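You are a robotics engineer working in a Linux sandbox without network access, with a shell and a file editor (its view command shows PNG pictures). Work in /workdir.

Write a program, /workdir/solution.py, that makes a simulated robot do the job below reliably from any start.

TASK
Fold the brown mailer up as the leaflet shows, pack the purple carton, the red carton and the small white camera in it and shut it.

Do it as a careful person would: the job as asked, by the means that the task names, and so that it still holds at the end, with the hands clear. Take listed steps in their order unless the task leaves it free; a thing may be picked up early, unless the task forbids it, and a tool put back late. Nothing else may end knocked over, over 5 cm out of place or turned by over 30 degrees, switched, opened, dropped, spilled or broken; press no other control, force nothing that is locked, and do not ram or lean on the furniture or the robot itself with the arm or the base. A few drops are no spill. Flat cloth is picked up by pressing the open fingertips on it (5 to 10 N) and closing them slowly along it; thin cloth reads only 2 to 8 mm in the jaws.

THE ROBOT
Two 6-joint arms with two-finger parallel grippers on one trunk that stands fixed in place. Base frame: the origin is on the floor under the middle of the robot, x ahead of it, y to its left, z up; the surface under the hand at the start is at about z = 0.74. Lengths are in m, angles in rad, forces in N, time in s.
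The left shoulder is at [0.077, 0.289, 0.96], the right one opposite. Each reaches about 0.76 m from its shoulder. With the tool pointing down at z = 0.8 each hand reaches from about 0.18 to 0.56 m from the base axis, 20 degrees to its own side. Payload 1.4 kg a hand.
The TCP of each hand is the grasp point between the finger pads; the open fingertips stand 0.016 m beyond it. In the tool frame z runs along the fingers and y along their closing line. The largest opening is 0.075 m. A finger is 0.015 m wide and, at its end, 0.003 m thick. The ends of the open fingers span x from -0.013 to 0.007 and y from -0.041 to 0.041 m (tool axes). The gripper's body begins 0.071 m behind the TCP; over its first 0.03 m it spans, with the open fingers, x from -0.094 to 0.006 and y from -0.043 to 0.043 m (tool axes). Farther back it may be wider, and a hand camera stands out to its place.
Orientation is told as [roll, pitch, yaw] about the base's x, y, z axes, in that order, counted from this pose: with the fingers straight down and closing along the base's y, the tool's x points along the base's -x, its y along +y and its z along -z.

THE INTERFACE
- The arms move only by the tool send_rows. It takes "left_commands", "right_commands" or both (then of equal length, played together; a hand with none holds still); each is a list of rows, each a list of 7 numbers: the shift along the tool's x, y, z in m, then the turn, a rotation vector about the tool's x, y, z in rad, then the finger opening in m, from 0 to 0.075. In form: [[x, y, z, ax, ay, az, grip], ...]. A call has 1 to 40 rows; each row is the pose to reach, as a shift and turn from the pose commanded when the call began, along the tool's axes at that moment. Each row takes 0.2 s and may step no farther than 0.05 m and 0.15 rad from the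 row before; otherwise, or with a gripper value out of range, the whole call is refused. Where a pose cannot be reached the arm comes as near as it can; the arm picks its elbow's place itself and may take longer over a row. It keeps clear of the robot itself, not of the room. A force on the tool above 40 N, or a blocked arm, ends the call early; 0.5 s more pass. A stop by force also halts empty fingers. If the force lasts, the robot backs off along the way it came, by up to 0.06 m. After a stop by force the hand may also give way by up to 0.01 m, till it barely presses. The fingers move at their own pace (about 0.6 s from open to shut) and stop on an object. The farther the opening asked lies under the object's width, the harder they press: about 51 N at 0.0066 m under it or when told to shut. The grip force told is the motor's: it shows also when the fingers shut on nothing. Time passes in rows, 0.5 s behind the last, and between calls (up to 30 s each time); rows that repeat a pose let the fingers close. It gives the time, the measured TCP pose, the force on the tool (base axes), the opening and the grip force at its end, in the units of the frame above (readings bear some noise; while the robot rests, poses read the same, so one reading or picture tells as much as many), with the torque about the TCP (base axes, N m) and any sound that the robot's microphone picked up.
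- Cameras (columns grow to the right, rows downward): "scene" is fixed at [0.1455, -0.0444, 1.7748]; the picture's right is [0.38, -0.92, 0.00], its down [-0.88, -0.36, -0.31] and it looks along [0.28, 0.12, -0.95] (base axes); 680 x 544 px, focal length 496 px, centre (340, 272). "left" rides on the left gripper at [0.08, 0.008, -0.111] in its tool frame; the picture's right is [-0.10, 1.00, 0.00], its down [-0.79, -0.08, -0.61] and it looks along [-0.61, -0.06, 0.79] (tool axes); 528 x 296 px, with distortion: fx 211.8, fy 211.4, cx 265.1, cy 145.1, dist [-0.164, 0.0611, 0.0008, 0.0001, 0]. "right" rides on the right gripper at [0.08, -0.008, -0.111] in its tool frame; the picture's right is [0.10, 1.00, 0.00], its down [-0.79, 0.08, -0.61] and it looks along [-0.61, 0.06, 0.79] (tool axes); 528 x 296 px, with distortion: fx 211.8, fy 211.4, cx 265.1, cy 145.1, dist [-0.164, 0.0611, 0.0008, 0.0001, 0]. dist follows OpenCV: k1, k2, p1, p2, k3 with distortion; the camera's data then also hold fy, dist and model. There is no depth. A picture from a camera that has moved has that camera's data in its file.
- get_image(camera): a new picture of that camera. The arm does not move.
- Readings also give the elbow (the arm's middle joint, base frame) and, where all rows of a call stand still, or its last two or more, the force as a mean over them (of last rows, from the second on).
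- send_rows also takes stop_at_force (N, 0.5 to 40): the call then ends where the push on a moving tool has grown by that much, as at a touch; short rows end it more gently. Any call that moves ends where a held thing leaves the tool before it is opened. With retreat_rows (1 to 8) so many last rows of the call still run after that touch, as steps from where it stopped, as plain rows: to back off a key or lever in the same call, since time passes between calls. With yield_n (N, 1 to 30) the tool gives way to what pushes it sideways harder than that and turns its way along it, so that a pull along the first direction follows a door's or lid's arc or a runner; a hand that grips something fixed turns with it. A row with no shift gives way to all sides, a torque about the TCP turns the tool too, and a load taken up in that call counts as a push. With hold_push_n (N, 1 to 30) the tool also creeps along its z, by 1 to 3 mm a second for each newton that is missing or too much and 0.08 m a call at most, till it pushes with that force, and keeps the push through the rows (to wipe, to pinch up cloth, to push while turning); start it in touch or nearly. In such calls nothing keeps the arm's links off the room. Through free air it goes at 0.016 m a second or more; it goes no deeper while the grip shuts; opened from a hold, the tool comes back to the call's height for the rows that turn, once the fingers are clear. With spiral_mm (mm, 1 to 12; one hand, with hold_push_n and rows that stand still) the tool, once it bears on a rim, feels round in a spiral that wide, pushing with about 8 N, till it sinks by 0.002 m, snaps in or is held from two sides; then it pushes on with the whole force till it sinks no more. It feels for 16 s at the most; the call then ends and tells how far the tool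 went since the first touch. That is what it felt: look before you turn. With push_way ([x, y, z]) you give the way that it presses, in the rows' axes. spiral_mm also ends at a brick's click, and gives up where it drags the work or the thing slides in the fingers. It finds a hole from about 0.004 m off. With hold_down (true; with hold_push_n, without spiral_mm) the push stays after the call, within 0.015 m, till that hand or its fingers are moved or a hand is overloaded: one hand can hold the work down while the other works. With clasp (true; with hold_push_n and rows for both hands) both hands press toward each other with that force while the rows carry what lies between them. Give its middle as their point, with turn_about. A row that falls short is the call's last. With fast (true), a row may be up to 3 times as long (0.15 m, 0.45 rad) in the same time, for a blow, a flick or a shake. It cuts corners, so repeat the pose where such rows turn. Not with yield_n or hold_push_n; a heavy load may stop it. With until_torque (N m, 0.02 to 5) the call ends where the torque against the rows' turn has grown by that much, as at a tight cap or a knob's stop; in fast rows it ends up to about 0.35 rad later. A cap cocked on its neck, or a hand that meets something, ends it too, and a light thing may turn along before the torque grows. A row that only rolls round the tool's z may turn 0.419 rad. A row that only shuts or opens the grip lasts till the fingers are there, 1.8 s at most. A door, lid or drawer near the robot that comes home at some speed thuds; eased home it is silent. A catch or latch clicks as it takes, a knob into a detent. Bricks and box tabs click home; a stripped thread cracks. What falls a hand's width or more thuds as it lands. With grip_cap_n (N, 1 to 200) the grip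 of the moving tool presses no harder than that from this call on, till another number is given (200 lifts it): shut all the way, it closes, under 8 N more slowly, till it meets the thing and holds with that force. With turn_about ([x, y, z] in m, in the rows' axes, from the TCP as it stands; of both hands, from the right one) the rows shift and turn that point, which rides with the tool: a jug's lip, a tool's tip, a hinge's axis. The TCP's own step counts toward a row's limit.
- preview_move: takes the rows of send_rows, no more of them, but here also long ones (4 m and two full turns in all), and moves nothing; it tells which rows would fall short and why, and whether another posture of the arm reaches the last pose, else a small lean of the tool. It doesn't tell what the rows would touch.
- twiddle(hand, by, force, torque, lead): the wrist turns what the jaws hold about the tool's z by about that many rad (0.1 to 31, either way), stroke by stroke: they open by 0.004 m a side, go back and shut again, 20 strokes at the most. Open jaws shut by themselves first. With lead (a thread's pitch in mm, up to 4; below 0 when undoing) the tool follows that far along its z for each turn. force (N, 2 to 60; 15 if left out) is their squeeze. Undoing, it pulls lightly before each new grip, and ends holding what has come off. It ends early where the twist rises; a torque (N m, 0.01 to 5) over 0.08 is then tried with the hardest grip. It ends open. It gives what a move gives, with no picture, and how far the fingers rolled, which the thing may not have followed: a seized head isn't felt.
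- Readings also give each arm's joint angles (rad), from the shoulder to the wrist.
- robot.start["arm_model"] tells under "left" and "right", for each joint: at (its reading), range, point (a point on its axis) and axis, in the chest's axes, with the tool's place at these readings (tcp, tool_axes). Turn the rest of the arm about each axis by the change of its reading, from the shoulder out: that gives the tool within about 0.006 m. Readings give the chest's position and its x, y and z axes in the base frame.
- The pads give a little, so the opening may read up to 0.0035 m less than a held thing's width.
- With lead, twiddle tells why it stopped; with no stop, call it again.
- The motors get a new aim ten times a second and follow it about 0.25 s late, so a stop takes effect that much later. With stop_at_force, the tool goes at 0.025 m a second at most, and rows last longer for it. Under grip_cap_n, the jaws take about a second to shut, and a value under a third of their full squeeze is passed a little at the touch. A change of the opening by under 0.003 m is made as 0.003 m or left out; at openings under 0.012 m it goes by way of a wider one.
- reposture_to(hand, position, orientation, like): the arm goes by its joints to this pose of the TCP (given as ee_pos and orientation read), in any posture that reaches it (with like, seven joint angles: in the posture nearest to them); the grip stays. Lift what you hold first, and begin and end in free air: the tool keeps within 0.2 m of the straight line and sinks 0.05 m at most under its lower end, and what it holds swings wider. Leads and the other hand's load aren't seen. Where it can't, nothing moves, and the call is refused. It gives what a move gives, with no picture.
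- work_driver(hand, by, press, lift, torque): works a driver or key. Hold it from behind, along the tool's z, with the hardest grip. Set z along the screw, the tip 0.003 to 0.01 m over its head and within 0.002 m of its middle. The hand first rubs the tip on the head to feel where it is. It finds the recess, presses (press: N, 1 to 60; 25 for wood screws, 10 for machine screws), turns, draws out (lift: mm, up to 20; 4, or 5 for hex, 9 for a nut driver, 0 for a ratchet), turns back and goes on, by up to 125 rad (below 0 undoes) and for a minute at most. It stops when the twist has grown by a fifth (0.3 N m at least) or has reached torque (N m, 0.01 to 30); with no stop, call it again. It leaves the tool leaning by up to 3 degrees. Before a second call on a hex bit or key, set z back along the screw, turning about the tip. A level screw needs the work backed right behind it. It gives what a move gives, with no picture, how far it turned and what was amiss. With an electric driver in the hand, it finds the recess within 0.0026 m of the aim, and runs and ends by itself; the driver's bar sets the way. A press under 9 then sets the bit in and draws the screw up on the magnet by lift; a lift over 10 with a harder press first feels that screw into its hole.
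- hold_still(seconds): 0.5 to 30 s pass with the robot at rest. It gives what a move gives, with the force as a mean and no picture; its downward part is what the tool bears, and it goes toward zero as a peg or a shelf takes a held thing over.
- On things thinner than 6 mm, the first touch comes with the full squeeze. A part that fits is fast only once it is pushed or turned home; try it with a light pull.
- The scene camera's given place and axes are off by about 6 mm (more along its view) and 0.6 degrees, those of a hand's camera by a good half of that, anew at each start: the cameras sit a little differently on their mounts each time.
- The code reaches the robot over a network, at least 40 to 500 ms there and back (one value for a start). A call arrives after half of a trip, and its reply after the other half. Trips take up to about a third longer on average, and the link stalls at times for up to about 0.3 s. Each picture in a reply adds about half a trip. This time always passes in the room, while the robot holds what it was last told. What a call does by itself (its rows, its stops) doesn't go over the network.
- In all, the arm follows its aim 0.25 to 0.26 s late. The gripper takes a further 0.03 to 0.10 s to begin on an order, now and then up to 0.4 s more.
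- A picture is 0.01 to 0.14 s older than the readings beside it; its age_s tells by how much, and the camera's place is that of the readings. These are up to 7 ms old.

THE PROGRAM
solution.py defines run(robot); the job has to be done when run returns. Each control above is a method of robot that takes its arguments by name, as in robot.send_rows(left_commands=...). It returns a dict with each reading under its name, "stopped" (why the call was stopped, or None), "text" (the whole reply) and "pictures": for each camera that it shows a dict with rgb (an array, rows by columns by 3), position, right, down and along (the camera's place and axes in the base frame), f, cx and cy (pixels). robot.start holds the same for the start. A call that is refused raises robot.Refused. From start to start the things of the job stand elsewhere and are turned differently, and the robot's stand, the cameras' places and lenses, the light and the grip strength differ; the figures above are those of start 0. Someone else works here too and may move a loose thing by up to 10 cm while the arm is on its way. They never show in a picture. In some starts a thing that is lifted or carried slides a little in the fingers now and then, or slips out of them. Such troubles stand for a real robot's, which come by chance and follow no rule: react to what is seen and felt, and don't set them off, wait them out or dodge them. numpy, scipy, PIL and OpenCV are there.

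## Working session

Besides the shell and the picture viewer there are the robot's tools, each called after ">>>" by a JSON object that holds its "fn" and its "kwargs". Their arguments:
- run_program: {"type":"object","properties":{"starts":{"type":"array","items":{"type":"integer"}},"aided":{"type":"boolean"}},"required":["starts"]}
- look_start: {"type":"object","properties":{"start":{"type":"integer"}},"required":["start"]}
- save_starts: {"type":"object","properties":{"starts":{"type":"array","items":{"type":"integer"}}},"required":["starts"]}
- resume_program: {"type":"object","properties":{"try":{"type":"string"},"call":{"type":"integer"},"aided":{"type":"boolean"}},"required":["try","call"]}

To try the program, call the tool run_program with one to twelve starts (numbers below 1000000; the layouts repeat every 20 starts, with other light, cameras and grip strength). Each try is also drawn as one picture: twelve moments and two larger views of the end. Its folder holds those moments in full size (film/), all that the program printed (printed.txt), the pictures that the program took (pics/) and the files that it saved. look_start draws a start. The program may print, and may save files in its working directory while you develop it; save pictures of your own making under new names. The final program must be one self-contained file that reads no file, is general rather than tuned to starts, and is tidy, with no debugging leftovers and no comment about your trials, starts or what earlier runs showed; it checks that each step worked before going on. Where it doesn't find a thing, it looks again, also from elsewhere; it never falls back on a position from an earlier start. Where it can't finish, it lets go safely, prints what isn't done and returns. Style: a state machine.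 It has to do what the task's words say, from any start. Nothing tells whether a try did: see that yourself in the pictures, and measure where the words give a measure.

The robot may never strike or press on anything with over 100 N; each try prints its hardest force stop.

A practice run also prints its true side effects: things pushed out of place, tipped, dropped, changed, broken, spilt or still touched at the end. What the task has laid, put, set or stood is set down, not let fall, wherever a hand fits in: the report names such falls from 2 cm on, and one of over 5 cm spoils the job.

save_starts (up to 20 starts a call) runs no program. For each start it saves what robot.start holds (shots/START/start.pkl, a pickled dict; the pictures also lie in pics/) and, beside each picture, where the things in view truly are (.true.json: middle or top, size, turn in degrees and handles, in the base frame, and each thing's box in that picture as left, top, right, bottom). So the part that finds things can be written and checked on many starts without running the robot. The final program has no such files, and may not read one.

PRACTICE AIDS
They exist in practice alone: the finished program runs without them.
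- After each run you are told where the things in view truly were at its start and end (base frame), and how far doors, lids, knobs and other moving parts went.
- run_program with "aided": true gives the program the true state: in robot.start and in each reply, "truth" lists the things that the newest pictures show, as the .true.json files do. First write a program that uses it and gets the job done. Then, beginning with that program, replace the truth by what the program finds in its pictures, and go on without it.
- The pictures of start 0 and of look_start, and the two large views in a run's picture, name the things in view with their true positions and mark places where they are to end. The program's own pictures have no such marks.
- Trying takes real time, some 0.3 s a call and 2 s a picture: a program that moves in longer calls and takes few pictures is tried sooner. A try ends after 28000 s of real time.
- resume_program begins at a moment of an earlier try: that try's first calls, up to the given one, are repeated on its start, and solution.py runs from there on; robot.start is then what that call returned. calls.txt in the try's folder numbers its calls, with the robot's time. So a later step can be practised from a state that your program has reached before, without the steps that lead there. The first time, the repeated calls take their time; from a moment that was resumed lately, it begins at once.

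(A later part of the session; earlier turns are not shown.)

```bash
cd /workdir && wc -l src/*.py dev/dbg.py dev/go.py && cat dev/mk.sh && cat src/a_base.py src/b_arms.py
```

```text
   118 src/a_base.py
   217 src/b_arms.py
    57 src/c_model.py
   255 src/d_calib.py
   137 src/d_fit.py
    62 src/d_things.py
   120 src/e_cell.py
   372 src/f_steps.py
   181 src/g_pack.py
   115 src/h_lid.py
   282 src/i_job.py
    92 dev/dbg.py
    87 dev/go.py
  2095 total
#!/bin/bash
# dev/mk.sh [-r RUNNUMBER CHECKPOINT] EXP...
cd /workdir; R=""
if [ "$1" = -r ]; then R=$(python3 -c "
import pickle,base64,glob,sys,zlib
f=glob.glob('runs/$2*/ck_$3.pkl')[0]; b=open(f,'rb').read()
print('import base64,zlib; RESUME=pickle.loads(zlib.decompress(base64.b64decode(%r)))'%base64.b64encode(zlib.compress(b)).decode()); print('resume try',f.split('/')[1],'call',pickle.loads(b)['n'],file=sys.stderr)"); shift 3; fi
(cat src/[a-y]_*.py dev/dbg.py; echo "$R"; cat $(for e in "$@"; do echo dev/$e.py; done)) > solution.py; python3 -m py_compile solution.py
import re
from collections import Counter
from itertools import product
from typing import NamedTuple, Sequence

import cv2
import numpy as np
from scipy.ndimage import map_coordinates
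from scipy.optimize import least_squares
from scipy.spatial.transform import Rotation

DEG = np.pi / 180
MM = 0.001
TABLE = 0.74
SIDES = {"left": 1, "right": -1}
DOWN = np.diag([-1.0, 1.0, -1.0])       # tool axes with the fingers straight down
JOINTS = [0, 1, 3, 4, 5, 6]             # the readings list a dummy joint at index 2


class Trouble(Exception):
    """A step did not work out."""


class Slipped(Trouble):
    """What a hand carried has left its fingers."""


# ---------------------------------------------------------------- geometry

def rot(vector):
    return cv2.Rodrigues(np.asarray(vector, float))[0]


def rotvec(matrix):
    return Rotation.from_matrix(matrix).as_rotvec()


def rot_z(angle):
    return rot([0, 0, angle])


def unit(vector):
    vector = np.asarray(vector, float)
    return vector / np.linalg.norm(vector)


def pose(position=(0, 0, 0), axes=np.eye(3)):
    matrix = np.eye(4)
    matrix[:3, :3], matrix[:3, 3] = axes, position
    return matrix


def nudge(six):
    """The pose made of a shift and a rotation vector."""
    return pose(six[:3], rot(six[3:]))


def gap(a, b):
    """Shift and turn from pose a to pose b, in a's axes."""
    return np.r_[a[:3, :3].T @ (b[:3, 3] - a[:3, 3]), rotvec(a[:3, :3].T @ b[:3, :3])]


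def inverse(a):
    return pose(-a[:3, :3].T @ a[:3, 3], a[:3, :3].T)


def carry(a, points):
    return np.asarray(points, float) @ a[:3, :3].T + a[:3, 3]


def read_pose(reply, side):
    axes = Rotation.from_euler("xyz", reply[side + "_orientation"]).as_matrix() @ DOWN
    return pose(reply[side + "_ee_pos"], axes)


class Chain:
    """Kinematics of one arm."""

    def __init__(self, model, chest):
        self.at = np.array(model["at"])[JOINTS]
        self.range = np.array(model["range"])[JOINTS]
        self.points = np.array(model["point"])[JOINTS] + chest
        self.axes = np.array([unit(model["axis"][j]) for j in JOINTS])
        u, _, v = np.linalg.svd(np.array(model["tool_axes"]).T)
        self.tool = pose(np.array(model["tcp"]) + chest, u @ v)

    def links(self, q):
        frame, frames = np.eye(4), []
        for point, axis, angle in zip(self.points, self.axes, q - self.at):
            turn = rot(axis * angle)
            frame = frame @ pose(point - turn @ point, turn)
            frames.append(frame)
        return np.array(frames)

    def forward(self, q):
        return self.links(q)[-1] @ self.tool

    def jacobian(self, q):
        frames = self.links(q)
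        tool = frames[-1] @ self.tool
        axes = np.einsum("nij,nj->ni", frames[:, :3, :3], self.axes)
        points = np.einsum("nij,nj->ni", frames[:, :3, :3], self.points) + frames[:, :3, 3]
        return tool, np.vstack([np.cross(axes, tool[:3, 3] - points).T, axes.T])

    def solve(self, target, q):
        """Joint angles for a tool pose, found from q on; None if there are none."""
        q = np.array(q, float)
        for _ in range(60):
            tool, jac = self.jacobian(q)
            error = np.r_[target[:3, 3] - tool[:3, 3], tool[:3, :3] @ gap(tool, target)[3:]]
            if np.linalg.norm(error) < 1e-4:
                return q
            step = np.linalg.solve(jac.T @ jac + 1e-5 * np.eye(6), jac.T @ error)
            q += step * min(1, 0.4 / np.abs(step).max())
        return None

    def margin(self, q):
        return np.minimum(q - self.range[:, 0], self.range[:, 1] - q).min()


# ---------------------------------------------------------------- arms

FRICTION = np.array([0.005, 0.014, 0.010, 0.008, 0.008, 0.009])     # a motor trails its command by this
PLAY = np.array([0.0026, 0.0005, 0.0007, 0.0019, 0.0024, 0.0017])   # and the joint its motor by this
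STIFFNESS = np.array([80, 80, 80, 10, 10, 10]) / 1.1                # of the joints, in N m per rad
CAMERA_ARM = np.array([*product((72, 102), (-20, 20), (-136, -106)), *product((0, 25, 50), (-12, 12), (-140, -125))]) * MM


def off_shelf(tool):
    """How far a hand's camera is from the shelf that the arms stand on."""
    x, _, z = carry(tool, CAMERA_ARM).T
    return np.hypot(np.maximum(x - 0.17, 0), np.maximum(z - 0.855, 0)).min()


class Step(NamedTuple):
    """One row of a move."""

    command: np.ndarray
    aim: np.ndarray
    heading: np.ndarray
    grip: float
    push: np.ndarray
    leg: int            # the way point that it leads to


class Hand:
    """One arm, with what is known of the errors in its readings and of its friction."""

    def __init__(self, side, start):
        self.side, self.sign = side, SIDES[side]
        self.chain = Chain(start["arm_model"][side], np.array([0, 0, 0.96]))
        self.offset = np.zeros(6)       # true joint angles less their readings
        self.mount = np.zeros(6)        # error of the camera's given place
        self.heading = np.zeros(6)      # the way each joint last moved
        self.trim = np.zeros(6)         # what is added to the command of joints that have stuck short
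        self.grip = 0.075
        self.push = np.zeros(6)         # the force and torque that the tool is told to exert
        self.read(start)
        self.command, self.aim = self.told, self.joints

    def read(self, reply):
        self.told = read_pose(reply, self.side)
        self.joints = np.array(reply[self.side + "_joint angles"])[JOINTS]
        self.force = np.array(reply[self.side + "_ft_force"])
        self.width = reply[self.side + "_grip_width"]

    def restart(self):
        """The command is now where the hand stands."""
        self.command, self.aim, self.heading, self.push = self.told, self.joints, np.zeros(6), np.zeros(6)

    def bend(self, joints, heading):
        """What play, and the hand's weight on the wrist, add to the motors' angles."""
        frames = self.chain.links(joints)
        weight_at = 0.55 * carry(frames[4], self.chain.points[5]) + 0.45 * carry(frames[5] @ self.chain.tool, [-0.03, 0, -0.1])
        lever = weight_at - carry(frames[3], self.chain.points[3])
        torque = np.cross(lever, [0, 0, -15.0]) @ frames[3, :3, :3] @ self.chain.axes[3]
        return np.array([0, 0, 0, 0.011 * torque, 0, 0]) - PLAY * heading

    def true(self, joints, heading):
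        return self.chain.forward(joints + self.bend(joints, heading) + self.offset)

    @property
    def pose(self):
        return self.true(self.joints, self.heading)

    @property
    def goal(self):
        return self.true(self.aim, self.heading)

    def reaches(self, target):
        q = self.chain.solve(target, self.aim)
        return q is not None and self.chain.margin(q - self.offset) > 0.08 and q[2] > 0.48      # the elbow is not yet straight

    def plan(self, targets):
        """Joint aims and commands for way points; a command leads its aim by the friction and the push."""
        heading, steps = self.heading, []
        before = self.aim + self.bend(self.aim, heading) + self.offset
        for target, opening, push, leg in targets:
            q = self.chain.solve(target, before)
            if q is None or self.chain.margin(q - self.offset) < 0.04:
                raise Trouble(f"the {self.side} hand cannot reach {target[:3, 3].round(3)}")
            heading = np.clip(heading + (q - before) / 0.002, -1, 1)
            aim, before = q - self.offset - self.bend(q, heading), q
            give = self.chain.jacobian(q)[1].T @ push / STIFFNESS
            for share in np.linspace(1, 0, 21):
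                command = self.chain.forward(aim + FRICTION * heading + self.trim + share * give)
                if off_shelf(command) > 0.003:
                    break
            steps.append(Step(command, aim, heading, opening, push, leg))
        return steps


class Arms:
    """Moves the hands along true poses in the base frame."""

    def __init__(self, robot):
        self.robot = robot
        self.hands = {side: Hand(side, robot.start) for side in SIDES}
        self.reply = robot.start
        self.clicks = 0

    def take(self, reply):
        self.reply = reply
        self.clicks += str(reply.get("heard")).count("click")
        for hand in self.hands.values():
            hand.read(reply)
        return reply

    def anchor(self, hand, command=None):
        """Make the commanded pose a known one: the one given, or else where the hand stands."""
        if command is None:
            hand.restart()
        else:
            hand.command = command
        angles = Rotation.from_matrix(hand.command[:3, :3] @ DOWN).as_euler("xyz")
        try:
            self.take(self.robot.reposture_to(hand=hand.side, position=hand.command[:3, 3].tolist(), orientation=angles.tolist(),
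                                              like=np.insert(hand.joints, 2, 0).tolist()))
        except self.robot.Refused as e:
            self.log('STOP', 'anchor refused', str(e)[:100])
            hand.restart()

    @staticmethod
    def rows(paths, speed):
        """For each hand, the true pose, opening, push and way point number of every row."""
        last = {hand: (hand.goal, hand.grip, hand.push) for hand in paths}
        rows = {hand: [] for hand in paths}
        for leg in range(max(len(path) for path in paths.values())):
            ends = {hand: path[min(leg, len(path) - 1)] for hand, path in paths.items()}
            spans = {hand: gap(last[hand][0], ends[hand][0]) for hand in paths}
            count = max(max(np.linalg.norm(span[:3]) / (0.2 * speed), np.linalg.norm(span[3:]) / min(0.13, 1.5 * speed))
                        for span in spans.values())
            count = max(count, *(np.linalg.norm(ends[hand][2] - last[hand][2]) / 4 for hand in paths))
            count = max(1, int(np.ceil(count - 0.02)))
            for hand, span in spans.items():
                (start, opening, push), end = last[hand], ends[hand]
                rows[hand] += [(start @ nudge(span * f), opening + f * (end[1] - opening), push + f * (end[2] - push), leg)
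                               for f in np.arange(1, count + 1) / count]
            last = ends
        return rows

    def move(self, paths, speed=0.2, rest=0, carrying=False, **options):
        """paths: hand -> list of (pose, opening, push). A move that is stopped is taken up again, unless that recurs."""
        bumps = 0
        for _ in range(5):
            pressing = {hand: [(hand.goal, hand.grip, hand.push)] for hand in self.hands.values() if hand.push.any()}
            plans = self.within_limits({hand: hand.plan(rows) for hand, rows in self.rows(paths, speed).items()})
            stopped, leg = self.play({hand: plan + plan[-1:] * rest for hand, plan in plans.items()}, options)
            if not stopped:
                return
            if "left the tool" not in stopped:      # card that gives way in the jaws is taken for a loss
                bumps += 1
            elif carrying:
                raise Slipped("a thing has slipped out of the fingers")
            if bumps > 1:
                break
            paths = {**pressing, **{hand: path[min(leg, len(path) - 1):] for hand, path in paths.items()}}
        raise Trouble(f"a move was {stopped}")

    def play(self, plans, options):
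        """Send the rows. Returns why they were stopped, if they were, and on the way to which way point."""
        for first in range(0, len(next(iter(plans.values()))), 40):
            parts = {hand: plan[first:first + 40] for hand, plan in plans.items()}
            commands = {hand.side + "_commands": [[*gap(hand.command, step.command).tolist(), float(np.clip(step.grip, 0, 0.075))]
                                                  for step in part] for hand, part in parts.items()}
            reply = self.take(self.robot.send_rows(**commands, **options))
            short = next((f"cut short at {reply[key]}" for key in reply if "out of reach" in key), None)
            stopped = reply["stopped"] or short
            row = re.search(r"row (\d+)", stopped or "")
            for hand, part in parts.items():
                done = [Step(hand.command, hand.aim, hand.heading, hand.grip, hand.push, part[0].leg), *part]
                index = min(int(row[1]), len(part)) if row else len(part)
                hand.command, hand.aim, hand.heading, hand.grip, hand.push, _ = done[index - (stopped is short is not None)]
            if reply["stopped"]:
                for hand in self.hands.values():
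                    self.anchor(hand)
            elif short:
                for hand in plans:
                    self.anchor(hand, hand.command)
            if stopped:
                self.log("STOP", stopped[:110])
                return stopped, done[index].leg
        return None, None

    def log(self, *words):
        pass

    def settle(self, hand, target):
        """Bring a hand in free air to a pose, opening and push more closely than the joints' friction lets one move."""
        self.move({hand: [target]}, 0.06)
        for _ in range(3):
            miss = np.linalg.norm(gap(hand.pose, target[0])[:3])
            self.log('settle', round(miss / MM, 1))
            if miss < 0.002:
                break
            short = hand.aim - hand.joints
            hand.aim, hand.trim = hand.joints, np.where(short * hand.heading > 0, hand.trim + short, 0)
            self.move({hand: [target]}, 0.06)
        hand.trim = np.zeros(6)

    def look(self, camera):
        return View(self.robot.get_image(camera=camera)["pictures"][camera], self.hands.get(camera))

    @staticmethod
    def within_limits(plans):
        """Split the rows that step farther than a row may."""
        result = {hand: [] for hand in plans}
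        before = {hand: hand.command for hand in plans}
        for steps in zip(*plans.values()):
            spans = [gap(before[hand], step.command) for hand, step in zip(plans, steps)]
            count = 1 + int(max(max(np.linalg.norm(s[:3]) / 0.049, np.linalg.norm(s[3:]) / 0.148) for s in spans))
            for hand, step, span in zip(plans, steps, spans):
                result[hand] += [step._replace(command=before[hand] @ nudge(span * (i + 1) / count)) for i in range(count)]
                before[hand] = step.command
        return result
```

```bash
cd /workdir && cat src/e_cell.py src/f_steps.py
```

```text
# ---------------------------------------------------------------- the work place

def tool_axes(sign, ahead, inward, yaw, pitch=0):
    """Fingers turned by yaw about the vertical, tilted to point ahead and inward, then pitched on; mirrored if sign is -1."""
    return rot([0, -pitch * DEG, 0]) @ rot(np.array([-sign * inward, -ahead, 0]) * DEG) @ rot_z(sign * yaw * DEG) @ DOWN


class Way(NamedTuple):
    """A way point, told for the left side in mm, degrees and N."""

    tip: Sequence                   # the middle between the fingertips, or the end of one finger's pad
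    angles: Sequence                # ahead, inward, yaw and, if given, pitch
    opening: float = 0
    finger: int = 0                 # 1 or -1: which finger the tip is
    push: Sequence = (0, 0, 0)
    grip: float = None              # the opening asked for, where the jaws are to squeeze
    twist: Sequence = (0, 0, 0)     # torque about the tip, in N mm

    def up(self, height):
        return self._replace(tip=np.add(self.tip, (0, 0, height)))

    def back(self, length):
        return self._replace(tip=self.tip - tool_axes(1, *self.angles)[:, 2] * length)

    def within(self, frame, sign):
        """Tool pose, opening and wrench in the base frame."""
        axes = tool_axes(sign, *self.angles)
        lever = axes @ [0, sign * self.finger * self.opening / 2, 16] * MM
        point, force, twist = np.array([self.tip, self.push, self.twist], float) * [1, sign, 1]
        wrench = np.array([force, np.cross(lever, force) + sign * twist * MM]) @ frame[:3, :3].T
        return frame @ pose(point * MM - lever, axes), (self.opening if self.grip is None else self.grip) * MM, wrench.ravel()


def stance(frame, sign, *way):
    return Way(*way).within(frame, sign)


ROOM = on_table(0, 0, 0)
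LOOK = Way((-55, 150, 135), (4, 12, 0), 75)
FROM_SIDE, FROM_ABOVE, FROM_FRONT = Way((-15, 150, 125), (0, 25, -80), 75), Way((0, 170, 135), (10, 15, 0), 75), Way((-70, 10, 190), (36, 0, 0))
OVERVIEWS = [Way((330, 130, 200), (0, 0, 0), 75), Way((400, 150, 200), (15, 5, 0), 75), Way((300, 220, 200), (0, 10, -30), 75)]
SURVEY = [Way(tip, angles, 75) for tip, angles in [
    ((-20, 130, 150), (0, 0, 0)), ((40, 130, 65), (0, 20, -70)), ((40, 120, 75), (0, 42, -70)),
    ((0, 130, 70), (11, 4, 40)), ((-40, 110, 90), (13, 15, -20))]] + [LOOK]


class Cell:
    """The robot, the mailer and what is known of them."""

    def __init__(self, robot):
        self.arms = Arms(robot)
        self.left, self.right = self.arms.hands["left"], self.arms.hands["right"]
        self.both = (self.left, self.right)
        self.box = self.pinned = None
        self.angles = {}

    def sight(self):
        """Each hand's sighting of the flat blank, if it has one: its view, the camera's place over the blank and how sure that is."""
        sightings = []
        for hand in self.both:
            view = self.arms.look(hand.side)
            place, spread, count = fit_to_blank(view, self.box) if self.box is not None else (None, None, 0)
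            if count < 150:
                anew = fit_to_blank(view, search_blank(view)[0])
                place, spread, count = anew if anew[2] > 1.1 * count else (place, spread, count)
            self.log('sight', hand.side, count)
            if count > 90:
                sightings.append((view, place, spread))
        return sightings

    def see(self, hand, *panels, also=()):
        """Bring the mailer's pose and the angles of these panels up to date. Returns how far, in mm, it had moved."""
        before, pictures = self.box, []
        for number, way in enumerate([LOOK, *also, FROM_ABOVE, FROM_SIDE]):
            self.go({hand: [way]})
            pictures.append(Evidence(self.arms.look(hand.side)))
            box, angles, quality = fit_mailer(pictures, self.box, self.angles, panels, 12)
            if quality < 0.19 or apart(box, self.box) > 20:
                box, angles, quality = max((box, angles, quality), fit_mailer(pictures, self.box, self.angles, panels, 108), key=lambda fit: fit[2])
            self.log('fit', number, round(quality, 2), apart(box, before))
            if quality > 0.15:
                if number >= len(also):
                    break
                self.box = box
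        else:
            raise Trouble("the mailer cannot be made out")
        moved = apart(before, box)
        self.box, self.angles = before @ nudge(gap(before, box) * np.clip(moved / 6, 0.5, 1)), angles
        if number:
            self.go({hand: [LOOK]})
        return moved

    def log(self, *words):
        pass

    def go(self, ways, speed=0.2, frame=None, **options):
        """Move hands along way points: tuples of stance()'s arguments, each told for the hand's own side."""
        frame = self.box if frame is None else frame
        frames = frame if isinstance(frame, dict) else dict.fromkeys(ways, frame)
        paths = {hand: [stance(frames[hand], hand.sign, *point) for point in points] for hand, points in ways.items()}
        self.arms.move(paths, speed, **options)

    def settle(self, hand, way, frame=None):
        self.arms.settle(hand, way.within(self.box if frame is None else frame, hand.sign))

    def pinch(self, hand, way, force, frame=None):
        """Shut the jaws at a way point with this force, and wait till they stand still."""
        for _ in range(4):
            before = hand.width
            self.go({hand: [way]}, 0.06, frame, grip_cap_n=force, rest=1)
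            if hand.width < 0.004 or before - hand.width < 0.001:
                break

    def reaches(self, hand, way):
        return hand.reaches(way.within(self.box, hand.sign)[0])

    def note(self, tag):
        pass


# ---------------------------------------------------------------- folding

GRIP, LIGHT = 12, 5
PRESS = 22      # N with which one hand holds the mailer down
AHEAD, OUT, UP = np.eye(3)


def resistance(angle, length):
    """Torque in N mm that folds a crease of this length, in mm, to an angle."""
    return 1.4 * length * min(angle + 10, 0.44 * angle + 24) * DEG


def on_panel(name, point, **angles):
    """Where a point of the flat blank is once it is folded, in mm."""
    frames = panel_frames(np.eye(4), {key.replace("_", " "): angle for key, angle in angles.items()})
    return carry(frames[name], np.array([*point, CARD / 2]) * MM) / MM


class Flap:
    """A flap that lies on the table, told for the left side; crease is the point of it next to the working finger."""

    def __init__(self, crease, outward, reach, length, aside):
        self.crease, self.outward = np.array([*crease, 0.0]), outward
        self.reach, self.length, self.aside = reach, length, aside
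        self.finger = 1 if outward[1] else -1

    def along(self, angle):
        return self.outward * np.cos(angle * DEG) + UP * np.sin(angle * DEG)

    def onward(self, angle):
        return self.along(angle + 90)

    def spot(self, angle, radius, crease=None):
        """A point on the flap's outer face."""
        crease = self.crease + UP * CARD / 2 if crease is None else crease
        return crease + self.along(angle) * radius - self.onward(angle) * CARD / 2

    def tilt(self, lead, share=0):
        """The tool's angles with a pad facing the flap; lead tilts the fingertip towards the crease."""
        aside = np.interp(share, (0, 1), self.aside)
        return (aside, lead, 0) if self.finger > 0 else (lead, aside, -90)

    def contact(self, angle, radius, force, crease=None):
        """Way point that bears on the flap: the pad under its edge at first, later the fingertip on its face."""
        share = min(1, angle / 100)
        lead = 10 + 18 * share
        under = self.spot(angle, self.reach, crease) - UP * min(16, 0.013 * self.reach * angle)
        tip = under + np.clip((angle - 45) / 40, 0, 1) * (self.spot(angle, radius, crease) - under)
        slope = min(90 - angle, lead + 22)
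        push = self.along(180 - slope) * force / np.sin((slope + angle) * DEG)
        return Way(tip + 2 * UP, self.tilt(lead, min(1, 1.5 * share)), 60 - 38 * share, self.finger, push)


FRONT_WALL = Flap((-61.5, 55), -AHEAD, 70.5, 200, (12, 30))
BACK_EAR = Flap((90, 99.7), OUT, 56.3, 66, (20, 20))

# The inner fingertip's way while it rolls a side: u, v, z, ahead, lead, opening, inward and downward push.
# It starts close to the top crease, which would otherwise stay straight.
ROLL = np.array([
    (-10, 215, 75, 22, 33, 0, 0.5, -0.5), (-10, 193, 101, 22, 33, 0, 1, -0.3), (-10, 159, 113, 22, 36, 0, 1.3, 0),
    (-10, 125, 106, 22, 38, 12, 1.4, 0), (-10, 103, 92, 22, 38, 24, 2, 0), (-10, 96, 88.6, 22, 38, 24, 5, 2.5),
    (-10, 91, 85, 22, 38, 24, 6, 6), (-10, 86, 78.5, 22, 38, 24, 5, 9), (-8, 57, 77, 22, 16, 50, 2, 4),
    (-4, 57, 60, 25, 14, 50, 1.5, 4), (2, 60, 44, 29, 10, 46, 1.5, 2), (14, 72, 32, 35, 5, 33, 1.5, 0.5), (29, 89.8, 27, 42, 1, 15, 1.5, 0)])


# Where the holding hand stands: on the flat mailer, between the ears of its side, and clear of the rising back wall.
PIN_FLAT, PIN_EARS, PIN_WALLS = Way((0, 15, 4), (0, 45, 0)), Way((18, 47, 4), (0, 22, 0)), Way((0, 20, 4), (14, 32, -90))


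class Folder(Cell):
    def pin(self, hand, way):
        """Hold the mailer's bottom down with the closed fingers; only then does the other hand let go of it."""
        before = self.pinned
        turn = way.angles[2]
        self.go({hand: [Way((way.tip[0], way.tip[1] + 50, 118), (10, 20, turn * 0.6)), way.up(56), way.up(10)]})
        self.go({hand: [way]}, 0.06)
        self.hold(hand, way._replace(push=-PRESS * UP))
        if before:
            self.unpin(before)

    def hold(self, hand, way):
        self.pinned = (hand, way, self.box)
        self.go({hand: [way]}, 0.06)

    def unpin(self, pinned):
        hand, hold, frame = pinned
        eased = hold._replace(push=(0, 0, 0))
        self.go({hand: [eased, eased.up(25), eased.up(70), Way((-10, 110, 122), (12, 17, 0.6 * hold.angles[2]))]}, frame=frame)

    def work(self, hand, points, speed, brace=0.55, rigid=False, **options):
        """Move one hand while the other, which holds the mailer, pushes back; with a rigid grip it also turns back."""
        holder, hold, frame = self.pinned
        counter = []
        for point in (Way(*point) for point in points):
            push = brace * np.multiply(point.push, (-1, 1, 0))
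            twist = rigid * np.cross(np.multiply(point.tip, (1, -1, 1)) - hold.tip, push) * UP
            counter.append(hold._replace(push=hold.push + push, twist=hold.twist + twist))
        self.go({hand: points, holder: counter}, speed, {hand: self.box, holder: frame}, **options)

    def where(self, hand, finger=0):
        """Where a fingertip is on the mailer, told for the left side in mm."""
        return carry(inverse(self.box) @ hand.pose, [0, hand.sign * finger * hand.width / 2, 0.016]) / MM * [1, hand.sign, 1]

    def towing(self):
        """Where both hands' fingertips stand to draw the mailer over the table."""
        return Way((np.clip(440 - self.box[0, 3] / MM, -30, 45), 138, 4), (0, 20, 0))

    def slide(self, target):
        """Draw the flat mailer over the table to a pose."""
        touch = self.towing()._replace(push=-10 * UP)
        self.go({hand: [self.towing().up(12)] for hand in self.both})
        self.go({hand: [self.towing(), touch] for hand in self.both}, 0.06)

        def fingertips():
            return np.array([carry(hand.pose, [0, 0, 0.016]) for hand in self.both])

        held = carry(inverse(self.box), fingertips())
        for _ in range(3):
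            misses = carry(target, held) - fingertips()
            if np.linalg.norm(misses[:, :2], axis=1).max() < 0.004:
                break
            drags = [4.6 * miss / max(np.linalg.norm(miss), 0.008) @ target[:3, :3] * (1, hand.sign, 0)
                     for hand, miss in zip(self.both, misses)]
            for frame in (self.box, target):
                self.go({hand: [touch._replace(push=touch.push + drag)] for hand, drag in zip(self.both, drags)}, 0.08, frame)
            (left, right), (from_left, from_right) = fingertips(), held
            yaw = np.arctan2(*(left - right)[1::-1]) - np.arctan2(*(from_left - from_right)[1::-1])
            self.box = on_table(*((left + right) / 2 - rot_z(yaw) @ held.mean(axis=0))[:2], yaw)
        eased = [Way(self.where(hand), touch.angles) for hand in self.both]
        self.go({hand: [way._replace(push=touch.push), way, way.up(60)] for hand, way in zip(self.both, eased)}, 0.12)

    def side_flap(self, hand):
        """The inner wall of a flat side. The hand stands between the robot's shelf and what is beside the lid, and leans back from that."""
        x = carry(self.box, (0, 0.255 * hand.sign, 0))[0] / MM
        return Flap((np.clip(366 - x, -10, 25), 181.5), OUT, 68.5, 116, (24, 24))

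    def abut(self, hand, flap, span, force):
        """Slide a pad over the table up to a flat flap's edge."""
        edge = flap.spot(0, flap.reach) + 2.5 * UP
        landing = Way(edge + 9 * flap.outward, flap.tilt(7), span, flap.finger)
        self.go({hand: [landing.up(40), landing.up(10)]})
        self.work(hand, [landing, landing._replace(push=-3 * UP)], 0.06)
        abutting = landing._replace(tip=edge, push=-3 * UP - force * flap.outward)
        self.work(hand, [abutting], 0.03)
        self.trace(hand, ['edge'], abutting, 0)
        return landing, abutting

    def flick(self, hand, flap):
        """Raise a small flat flap by the friction of a pad on its edge."""
        landing, abutting = self.abut(hand, flap, 50, 5)
        lifted = abutting._replace(tip=flap.spot(34, flap.reach) + 2 * UP, push=-4 * flap.along(24))
        self.work(hand, [lifted], 0.2)
        self.trace(hand, ['lifted'], lifted, 0)
        self.go({hand: [landing.up(36)]})

    def prise(self, hand, flap):
        """Raise a flat flap: one finger stands at its crease, the other grips its edge and is rocked up. Returns whether it did."""
        span, shut = 75, 50
        pivot = flap.spot(0, flap.reach + 7 - span) + (CARD + 1.5) * UP

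        def rocked(lead, press=0, grip=None):
            push = -press * (UP + (0.23 * flap.outward if grip else 0))
            return Way(pivot, flap.tilt(lead), span if grip is None else span - 6, -flap.finger, push, grip)

        outside = Way(flap.spot(0, flap.reach + 7) + 2 * UP, flap.tilt(7), span, flap.finger)
        self.go({hand: [outside.up(40), outside.up(10)]})
        self.go({hand: [outside, outside._replace(push=-12 * UP)]}, 0.06)
        table = self.where(hand, flap.finger)[2]
        self.go({hand: [outside.up(4), rocked(-3).up(3), rocked(-3), rocked(-3, 18)]}, 0.06)
        touch = (self.where(hand, -flap.finger)[2] - table) / span / DEG + 0.8
        held = 0
        for _ in range(5):
            self.go({hand: [rocked(touch, PRESS)]}, 0.03)
            self.go({hand: [rocked(touch, PRESS)._replace(grip=shut), rocked(touch - 1, PRESS, shut)._replace(opening=span)]}, grip_cap_n=16)
            width = hand.width / MM
            print('touch %.1f' % touch, self.tip(hand, flap.finger), self.tip(hand, -flap.finger), hand.width, 'F%.0f' % hand.force[2], self.news())
            if width < shut + 3:
                touch += 1.2
                self.go({hand: [rocked(-6)._replace(grip=shut).up(3), rocked(-6).up(5), rocked(-3), rocked(-3, PRESS)]})
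                continue
            rock = -22 - 7 * held
            self.go({hand: [rocked(rock, PRESS, shut)]})
            if hand.width / MM > shut + 3:
                held += 1
            else:
                touch += 0.5
            print('  rocked', self.tip(hand, flap.finger), self.tip(hand, -flap.finger), hand.width, self.news())
            if held == 2:
                break
            pivot = pivot - flap.outward * np.clip(flap.reach - 1.5 - width, -2, 2)
            self.go({hand: [rocked(rock, 0, shut).up(1), rocked(rock).up(5), rocked(-8).up(6), rocked(-4).up(3)]})
            self.go({hand: [rocked(-3), rocked(-3, PRESS)]}, 0.06)
        self.go({hand: [rocked(-29, 0, shut).up(1), rocked(-29).up(6), rocked(-20).up(16), rocked(0).up(45)]})
        return held > 0

    def get_under(self, hand, flap):
        outside = Way(flap.spot(0, flap.reach + 9), flap.tilt(9), 60, flap.finger)
        self.go({hand: [outside.up(45), outside.up(12)]})
        self.go({hand: [outside.up(2)]}, 0.04)

    def drive(self, hand, way, steps, speed=0.08, **options):
        """Follow way(step, extra force), which gives a way point and its direction; the extra force makes up for lag."""
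        extra = 0
        for first in range(0, len(steps), 2):
            points, directions = zip(*(way(step, extra) for step in steps[first:first + 2]))
            self.work(hand, points, speed, **options)
            lag = (points[-1].tip - self.where(hand, points[-1].finger)) @ directions[-1]
            extra = np.clip(extra + 0.15 * np.clip(lag, -10, 15), -2, 5)
            self.trace(hand, steps[first:first + 2], points[-1], extra)
        return lag

    def turn_over(self, hand, flap, last, force):
        """Fold a raised flap over to an angle, from which it springs back to about a right angle."""
        radius = flap.reach - 14

        def way(angle, extra):
            return flap.contact(angle, radius, resistance(angle, flap.length) / (radius + 4) + extra), flap.onward(angle)

        self.get_under(hand, flap)
        self.drive(hand, way, np.linspace(12, last, round(last / 28) * 2))
        self.work(hand, [flap.contact(last, radius, force)], 0.08, rest=12)
        self.note("over*")
        clear = flap.contact(70, radius, 0)
        self.work(hand, [flap.contact(angle, radius, 0) for angle in np.linspace(last, 70, 5)[1:]]
                  + [clear._replace(tip=clear.tip + 8 * flap.outward + 40 * UP)], 0.14)

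    def fold_front_ear(self, hand, last):
        """Pinch a front ear from above and turn it right round, so that it springs back to about a right angle."""
        first, wall = self.angles.get(hand.side + " front ear", 0), self.angles["front"]

        def hold(angle, opening, wall):
            return Way(on_panel("left front ear", (-110, 139), front=wall, left_front_ear=angle), (6, 0, min(most, 90 - angle)), opening)

        for most in (64, 58, 52, 46, 40):
            if all(self.reaches(hand, hold(first, 0, wall).up(height)) for height in (0, 60)):
                break
        astride = hold(first, 36 + (64 - most) / 2, wall)
        self.go({hand: [astride.up(60), astride.up(10)]})
        self.settle(hand, astride)
        gripped = max(first, 84 - most)
        self.pinch(hand, hold(gripped, 0, wall + 3), 20)
        self.trace(hand, ['grip'], hold(gripped, 0, wall + 3), 0)
        self.work(hand, [hold(angle, 0, 85) for angle in np.linspace(gripped, last, 8)[1:]], 0.2, rest=10)
        self.note("ear*")
        self.work(hand, [hold(angle, 0, 85) for angle in (130, 100)] + [hold(88, 24, 85), hold(88, 24, 85).up(55)], 0.2)

    def raise_back_wall(self, hand):
        """Pull the back wall up by its ear, and stay there to hold it. The ear ends turned out, clear of the front one."""

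        def hold(angle, extra=0.0, opening=0):
            splay = np.interp(angle, (86, 96, 97), (0, 5, 15))
            point = on_panel("left back ear", (114, 143), back=angle, left_back_ear=90 - splay)
            onward = np.cross(point - (61.5, point[1], CARD / 2), OUT)
            force = (resistance(angle, 200) + 100) / np.linalg.norm(onward) * (angle > 0) + extra
            slip = np.clip(angle - 45, 0, 50) / 50 * np.array([4, 0, -8])      # the ear pivots above the fingertips
            ahead = np.interp(angle, (0, 90), (12, 34))
            angles = (ahead * np.cos(splay * DEG), ahead * np.sin(splay * DEG), -splay)
            return Way(point + slip, angles, opening, 0, force * unit(onward)), unit(onward)

        self.go({hand: [hold(0, 0, 36)[0].up(70), hold(0, 0, 36)[0].up(14)]})
        self.settle(hand, hold(0, 0, 36)[0].up(-1))
        self.pinch(hand, hold(0)[0].up(-1), GRIP)
        self.trace(hand, ['gripped'], hold(0)[0], 0)
        self.drive(hand, hold, (8, 20, 35, 50, 65, 78, 86, 92))
        for extra in range(5):
            self.work(hand, [hold(96, extra)[0]], 0.08, rest=1)
            self.trace(hand, [96], hold(96)[0], extra)
            if self.where(hand)[0] < 12:
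                break
        held = hold(97)[0]._replace(push=(1, 0, -12))
        self.work(hand, [held], 0.1, 0, rest=3)
        self.trace(hand, ['pressed'], held, 0)
        self.pinch(hand, held, 200)
        return held

    def clamp_ears(self, hand):
        """Pinch both ears of one side at once and draw them down, which sets the front wall upright.

        Jaws that stand askew kink the front ear, so that a light grip takes hold of that one.
        """

        def at(u, z, push=0, opening=0, skew=5):
            return Way((u, 99.7 - (70 - u) * np.tan(skew * DEG), z), (22, 0, skew), opening, 0, (0.3 * push, 0, -push))

        across = at(-5, 26, opening=36)
        self.go({hand: [across.up(90), across.up(12)]})
        self.settle(hand, across)
        self.pinch(hand, across._replace(opening=0), LIGHT)
        self.trace(hand, ['across'], across, 0)
        for way in (at(-1, 19, 6), at(3, 12, 11), at(4, 9, 13)):
            self.work(hand, [way], 0.05, 0, rest=1)
            self.trace(hand, ['down'], way, 0)
        self.pinch(hand, way, 200)
        self.trace(hand, ['hard'], way, 0)
        return at(2, 9, skew=3)._replace(push=(1.5, -1.5, -17))

    def leave_ear(self, hand, held):
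        """Let go of the back ear, and turn it in again on the way out."""
        here = Way(self.where(hand), held.angles, 16)
        self.go({hand: [here, here._replace(tip=(24, 108, 54))]}, 0.1)
        self.go({hand: [((26, 82, 52), (30, 0, 10), 16, 0, (0, -1, 0))] * 2 + [((26, 96, 56), (30, 0, 0), 30), ((10, 98, 105), (30, 0, 0), 30)]}, 0.1)

    def lift_side(self, hand):
        """Raise a side flap by its edge till it stays up, and come round to its outer face."""
        flap = self.side_flap(hand)
        u = flap.crease[0]

        def lift(angle, extra):
            outer = np.interp(angle, (10, 25, 50, 105), (0, 6, 16, 60))
            crease = np.array([u, 103.5, CARD / 2]) + 71 * flap.along(outer) + 7 * flap.along(outer + (angle - outer) / 3)
            return flap.contact(angle, 60, 0.5 + angle / 100 + extra, crease), flap.onward(angle)

        self.get_under(hand, flap)
        self.drive(hand, lift, np.linspace(12, 105, 8))
        self.work(hand, [lift(angle, -1)[0] for angle in (80, 55)] + [((u, 245, z), (22, 15, 0), 45, 1) for z in (80, 112)], 0.14, grip_cap_n=200)
        self.work(hand, [((u, 243, 112), (22, 22, 0), opening) for opening in (20, 0)] + [((u, 240, 72), (22, 30, 0), 0)], 0.14)

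    def roll_side(self, hand):
        """Roll a raised side flap over the ears: the inner fingertip folds, the outer one backs the outer wall."""

        def way(step, extra=0.0):
            u, v, z, ahead, lead, opening, inward, down = (np.interp(step, range(len(ROLL)), column) for column in ROLL.T)
            push = -inward * OUT - down * UP
            return Way((u, v, z), (ahead, lead, 0), opening, -1, push + extra * unit(push)), unit(push)

        self.work(hand, [way(step)[0] for step in range(4)], 0.08)
        for higher in (0, 4, 8):
            self.work(hand, [way(step)[0].up(higher) for step in (4, 4.5, 5)], 0.05)
            self.trace(hand, [5], way(5)[0], higher)
            if self.where(hand, -1)[1] < ROLL[5, 1] + 4:
                break
            self.work(hand, [way(3.5)[0]], 0.08)
        if self.drive(hand, way, np.arange(5.5, len(ROLL) - 0.9, 0.5), 0.05) > 15:
            raise Trouble(f"the {hand.side} side wall does not roll over")

    def lock_side(self, hand, clicks, ease):
        """Bring a rolled side's tabs over their slots with the jaws, and press them in with the palm.

        A hand that holds the ears has to ease off meanwhile, or the walls that it draws together jam the side.
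        """
        holder, hold, frame = self.pinned
        eased = hold._replace(push=(0, 0, 0))

        def pressing(force, lead=0.0, opening=10.5):
            return Way((30, 99.6, 22), (42, lead, 0), opening, 0, (0, 0, -force), twist=(0, -62 * force, 0))

        def press(way, rest=0):
            holding = [eased, eased.up(8)] if ease and any(way.push) else [hold]
            self.go({hand: [way], holder: holding}, 0.04, {hand: self.box, holder: frame}, rest=rest)

        lead = 1
        for clear in (10, 9.3, 10.7, 8.6, 11.4, 9.6, 10.3, 7.5) if ease else (9, 8, 10, 7, 10.7, 6, 9.5, 11.4):
            press(pressing(0, lead), 2)
            lead = np.clip((clear - hand.width / MM) / 0.45, -8, 4)     # tilting the jaws narrows the gap between them
            press(pressing(0, lead))
            self.trace(hand, [lead], pressing(0), 0)
            press(pressing(22, lead), 8)
            self.trace(hand, ['pressed'], pressing(0), 0)
            if self.arms.clicks > clicks:
                press(pressing(0, 0, 14), 2)
                press(pressing(20, 0, 14), 6)
                self.trace(hand, ['home'], pressing(0), 0)
                return pressing(17)._replace(grip=0)
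        raise Trouble(f"the tabs of the {hand.side} side do not click in")

    def let_go(self, hand, angles):
        """Open the jaws that hold a wall and draw them out upward."""
        here = Way(self.where(hand), angles, 26)
        self.go({hand: [here._replace(opening=hand.width / MM, grip=0)]}, 0.1)
        self.go({hand: [here, here._replace(tip=(0, 98, 105), angles=(24, 0, 0))]}, 0.12, grip_cap_n=200)
```

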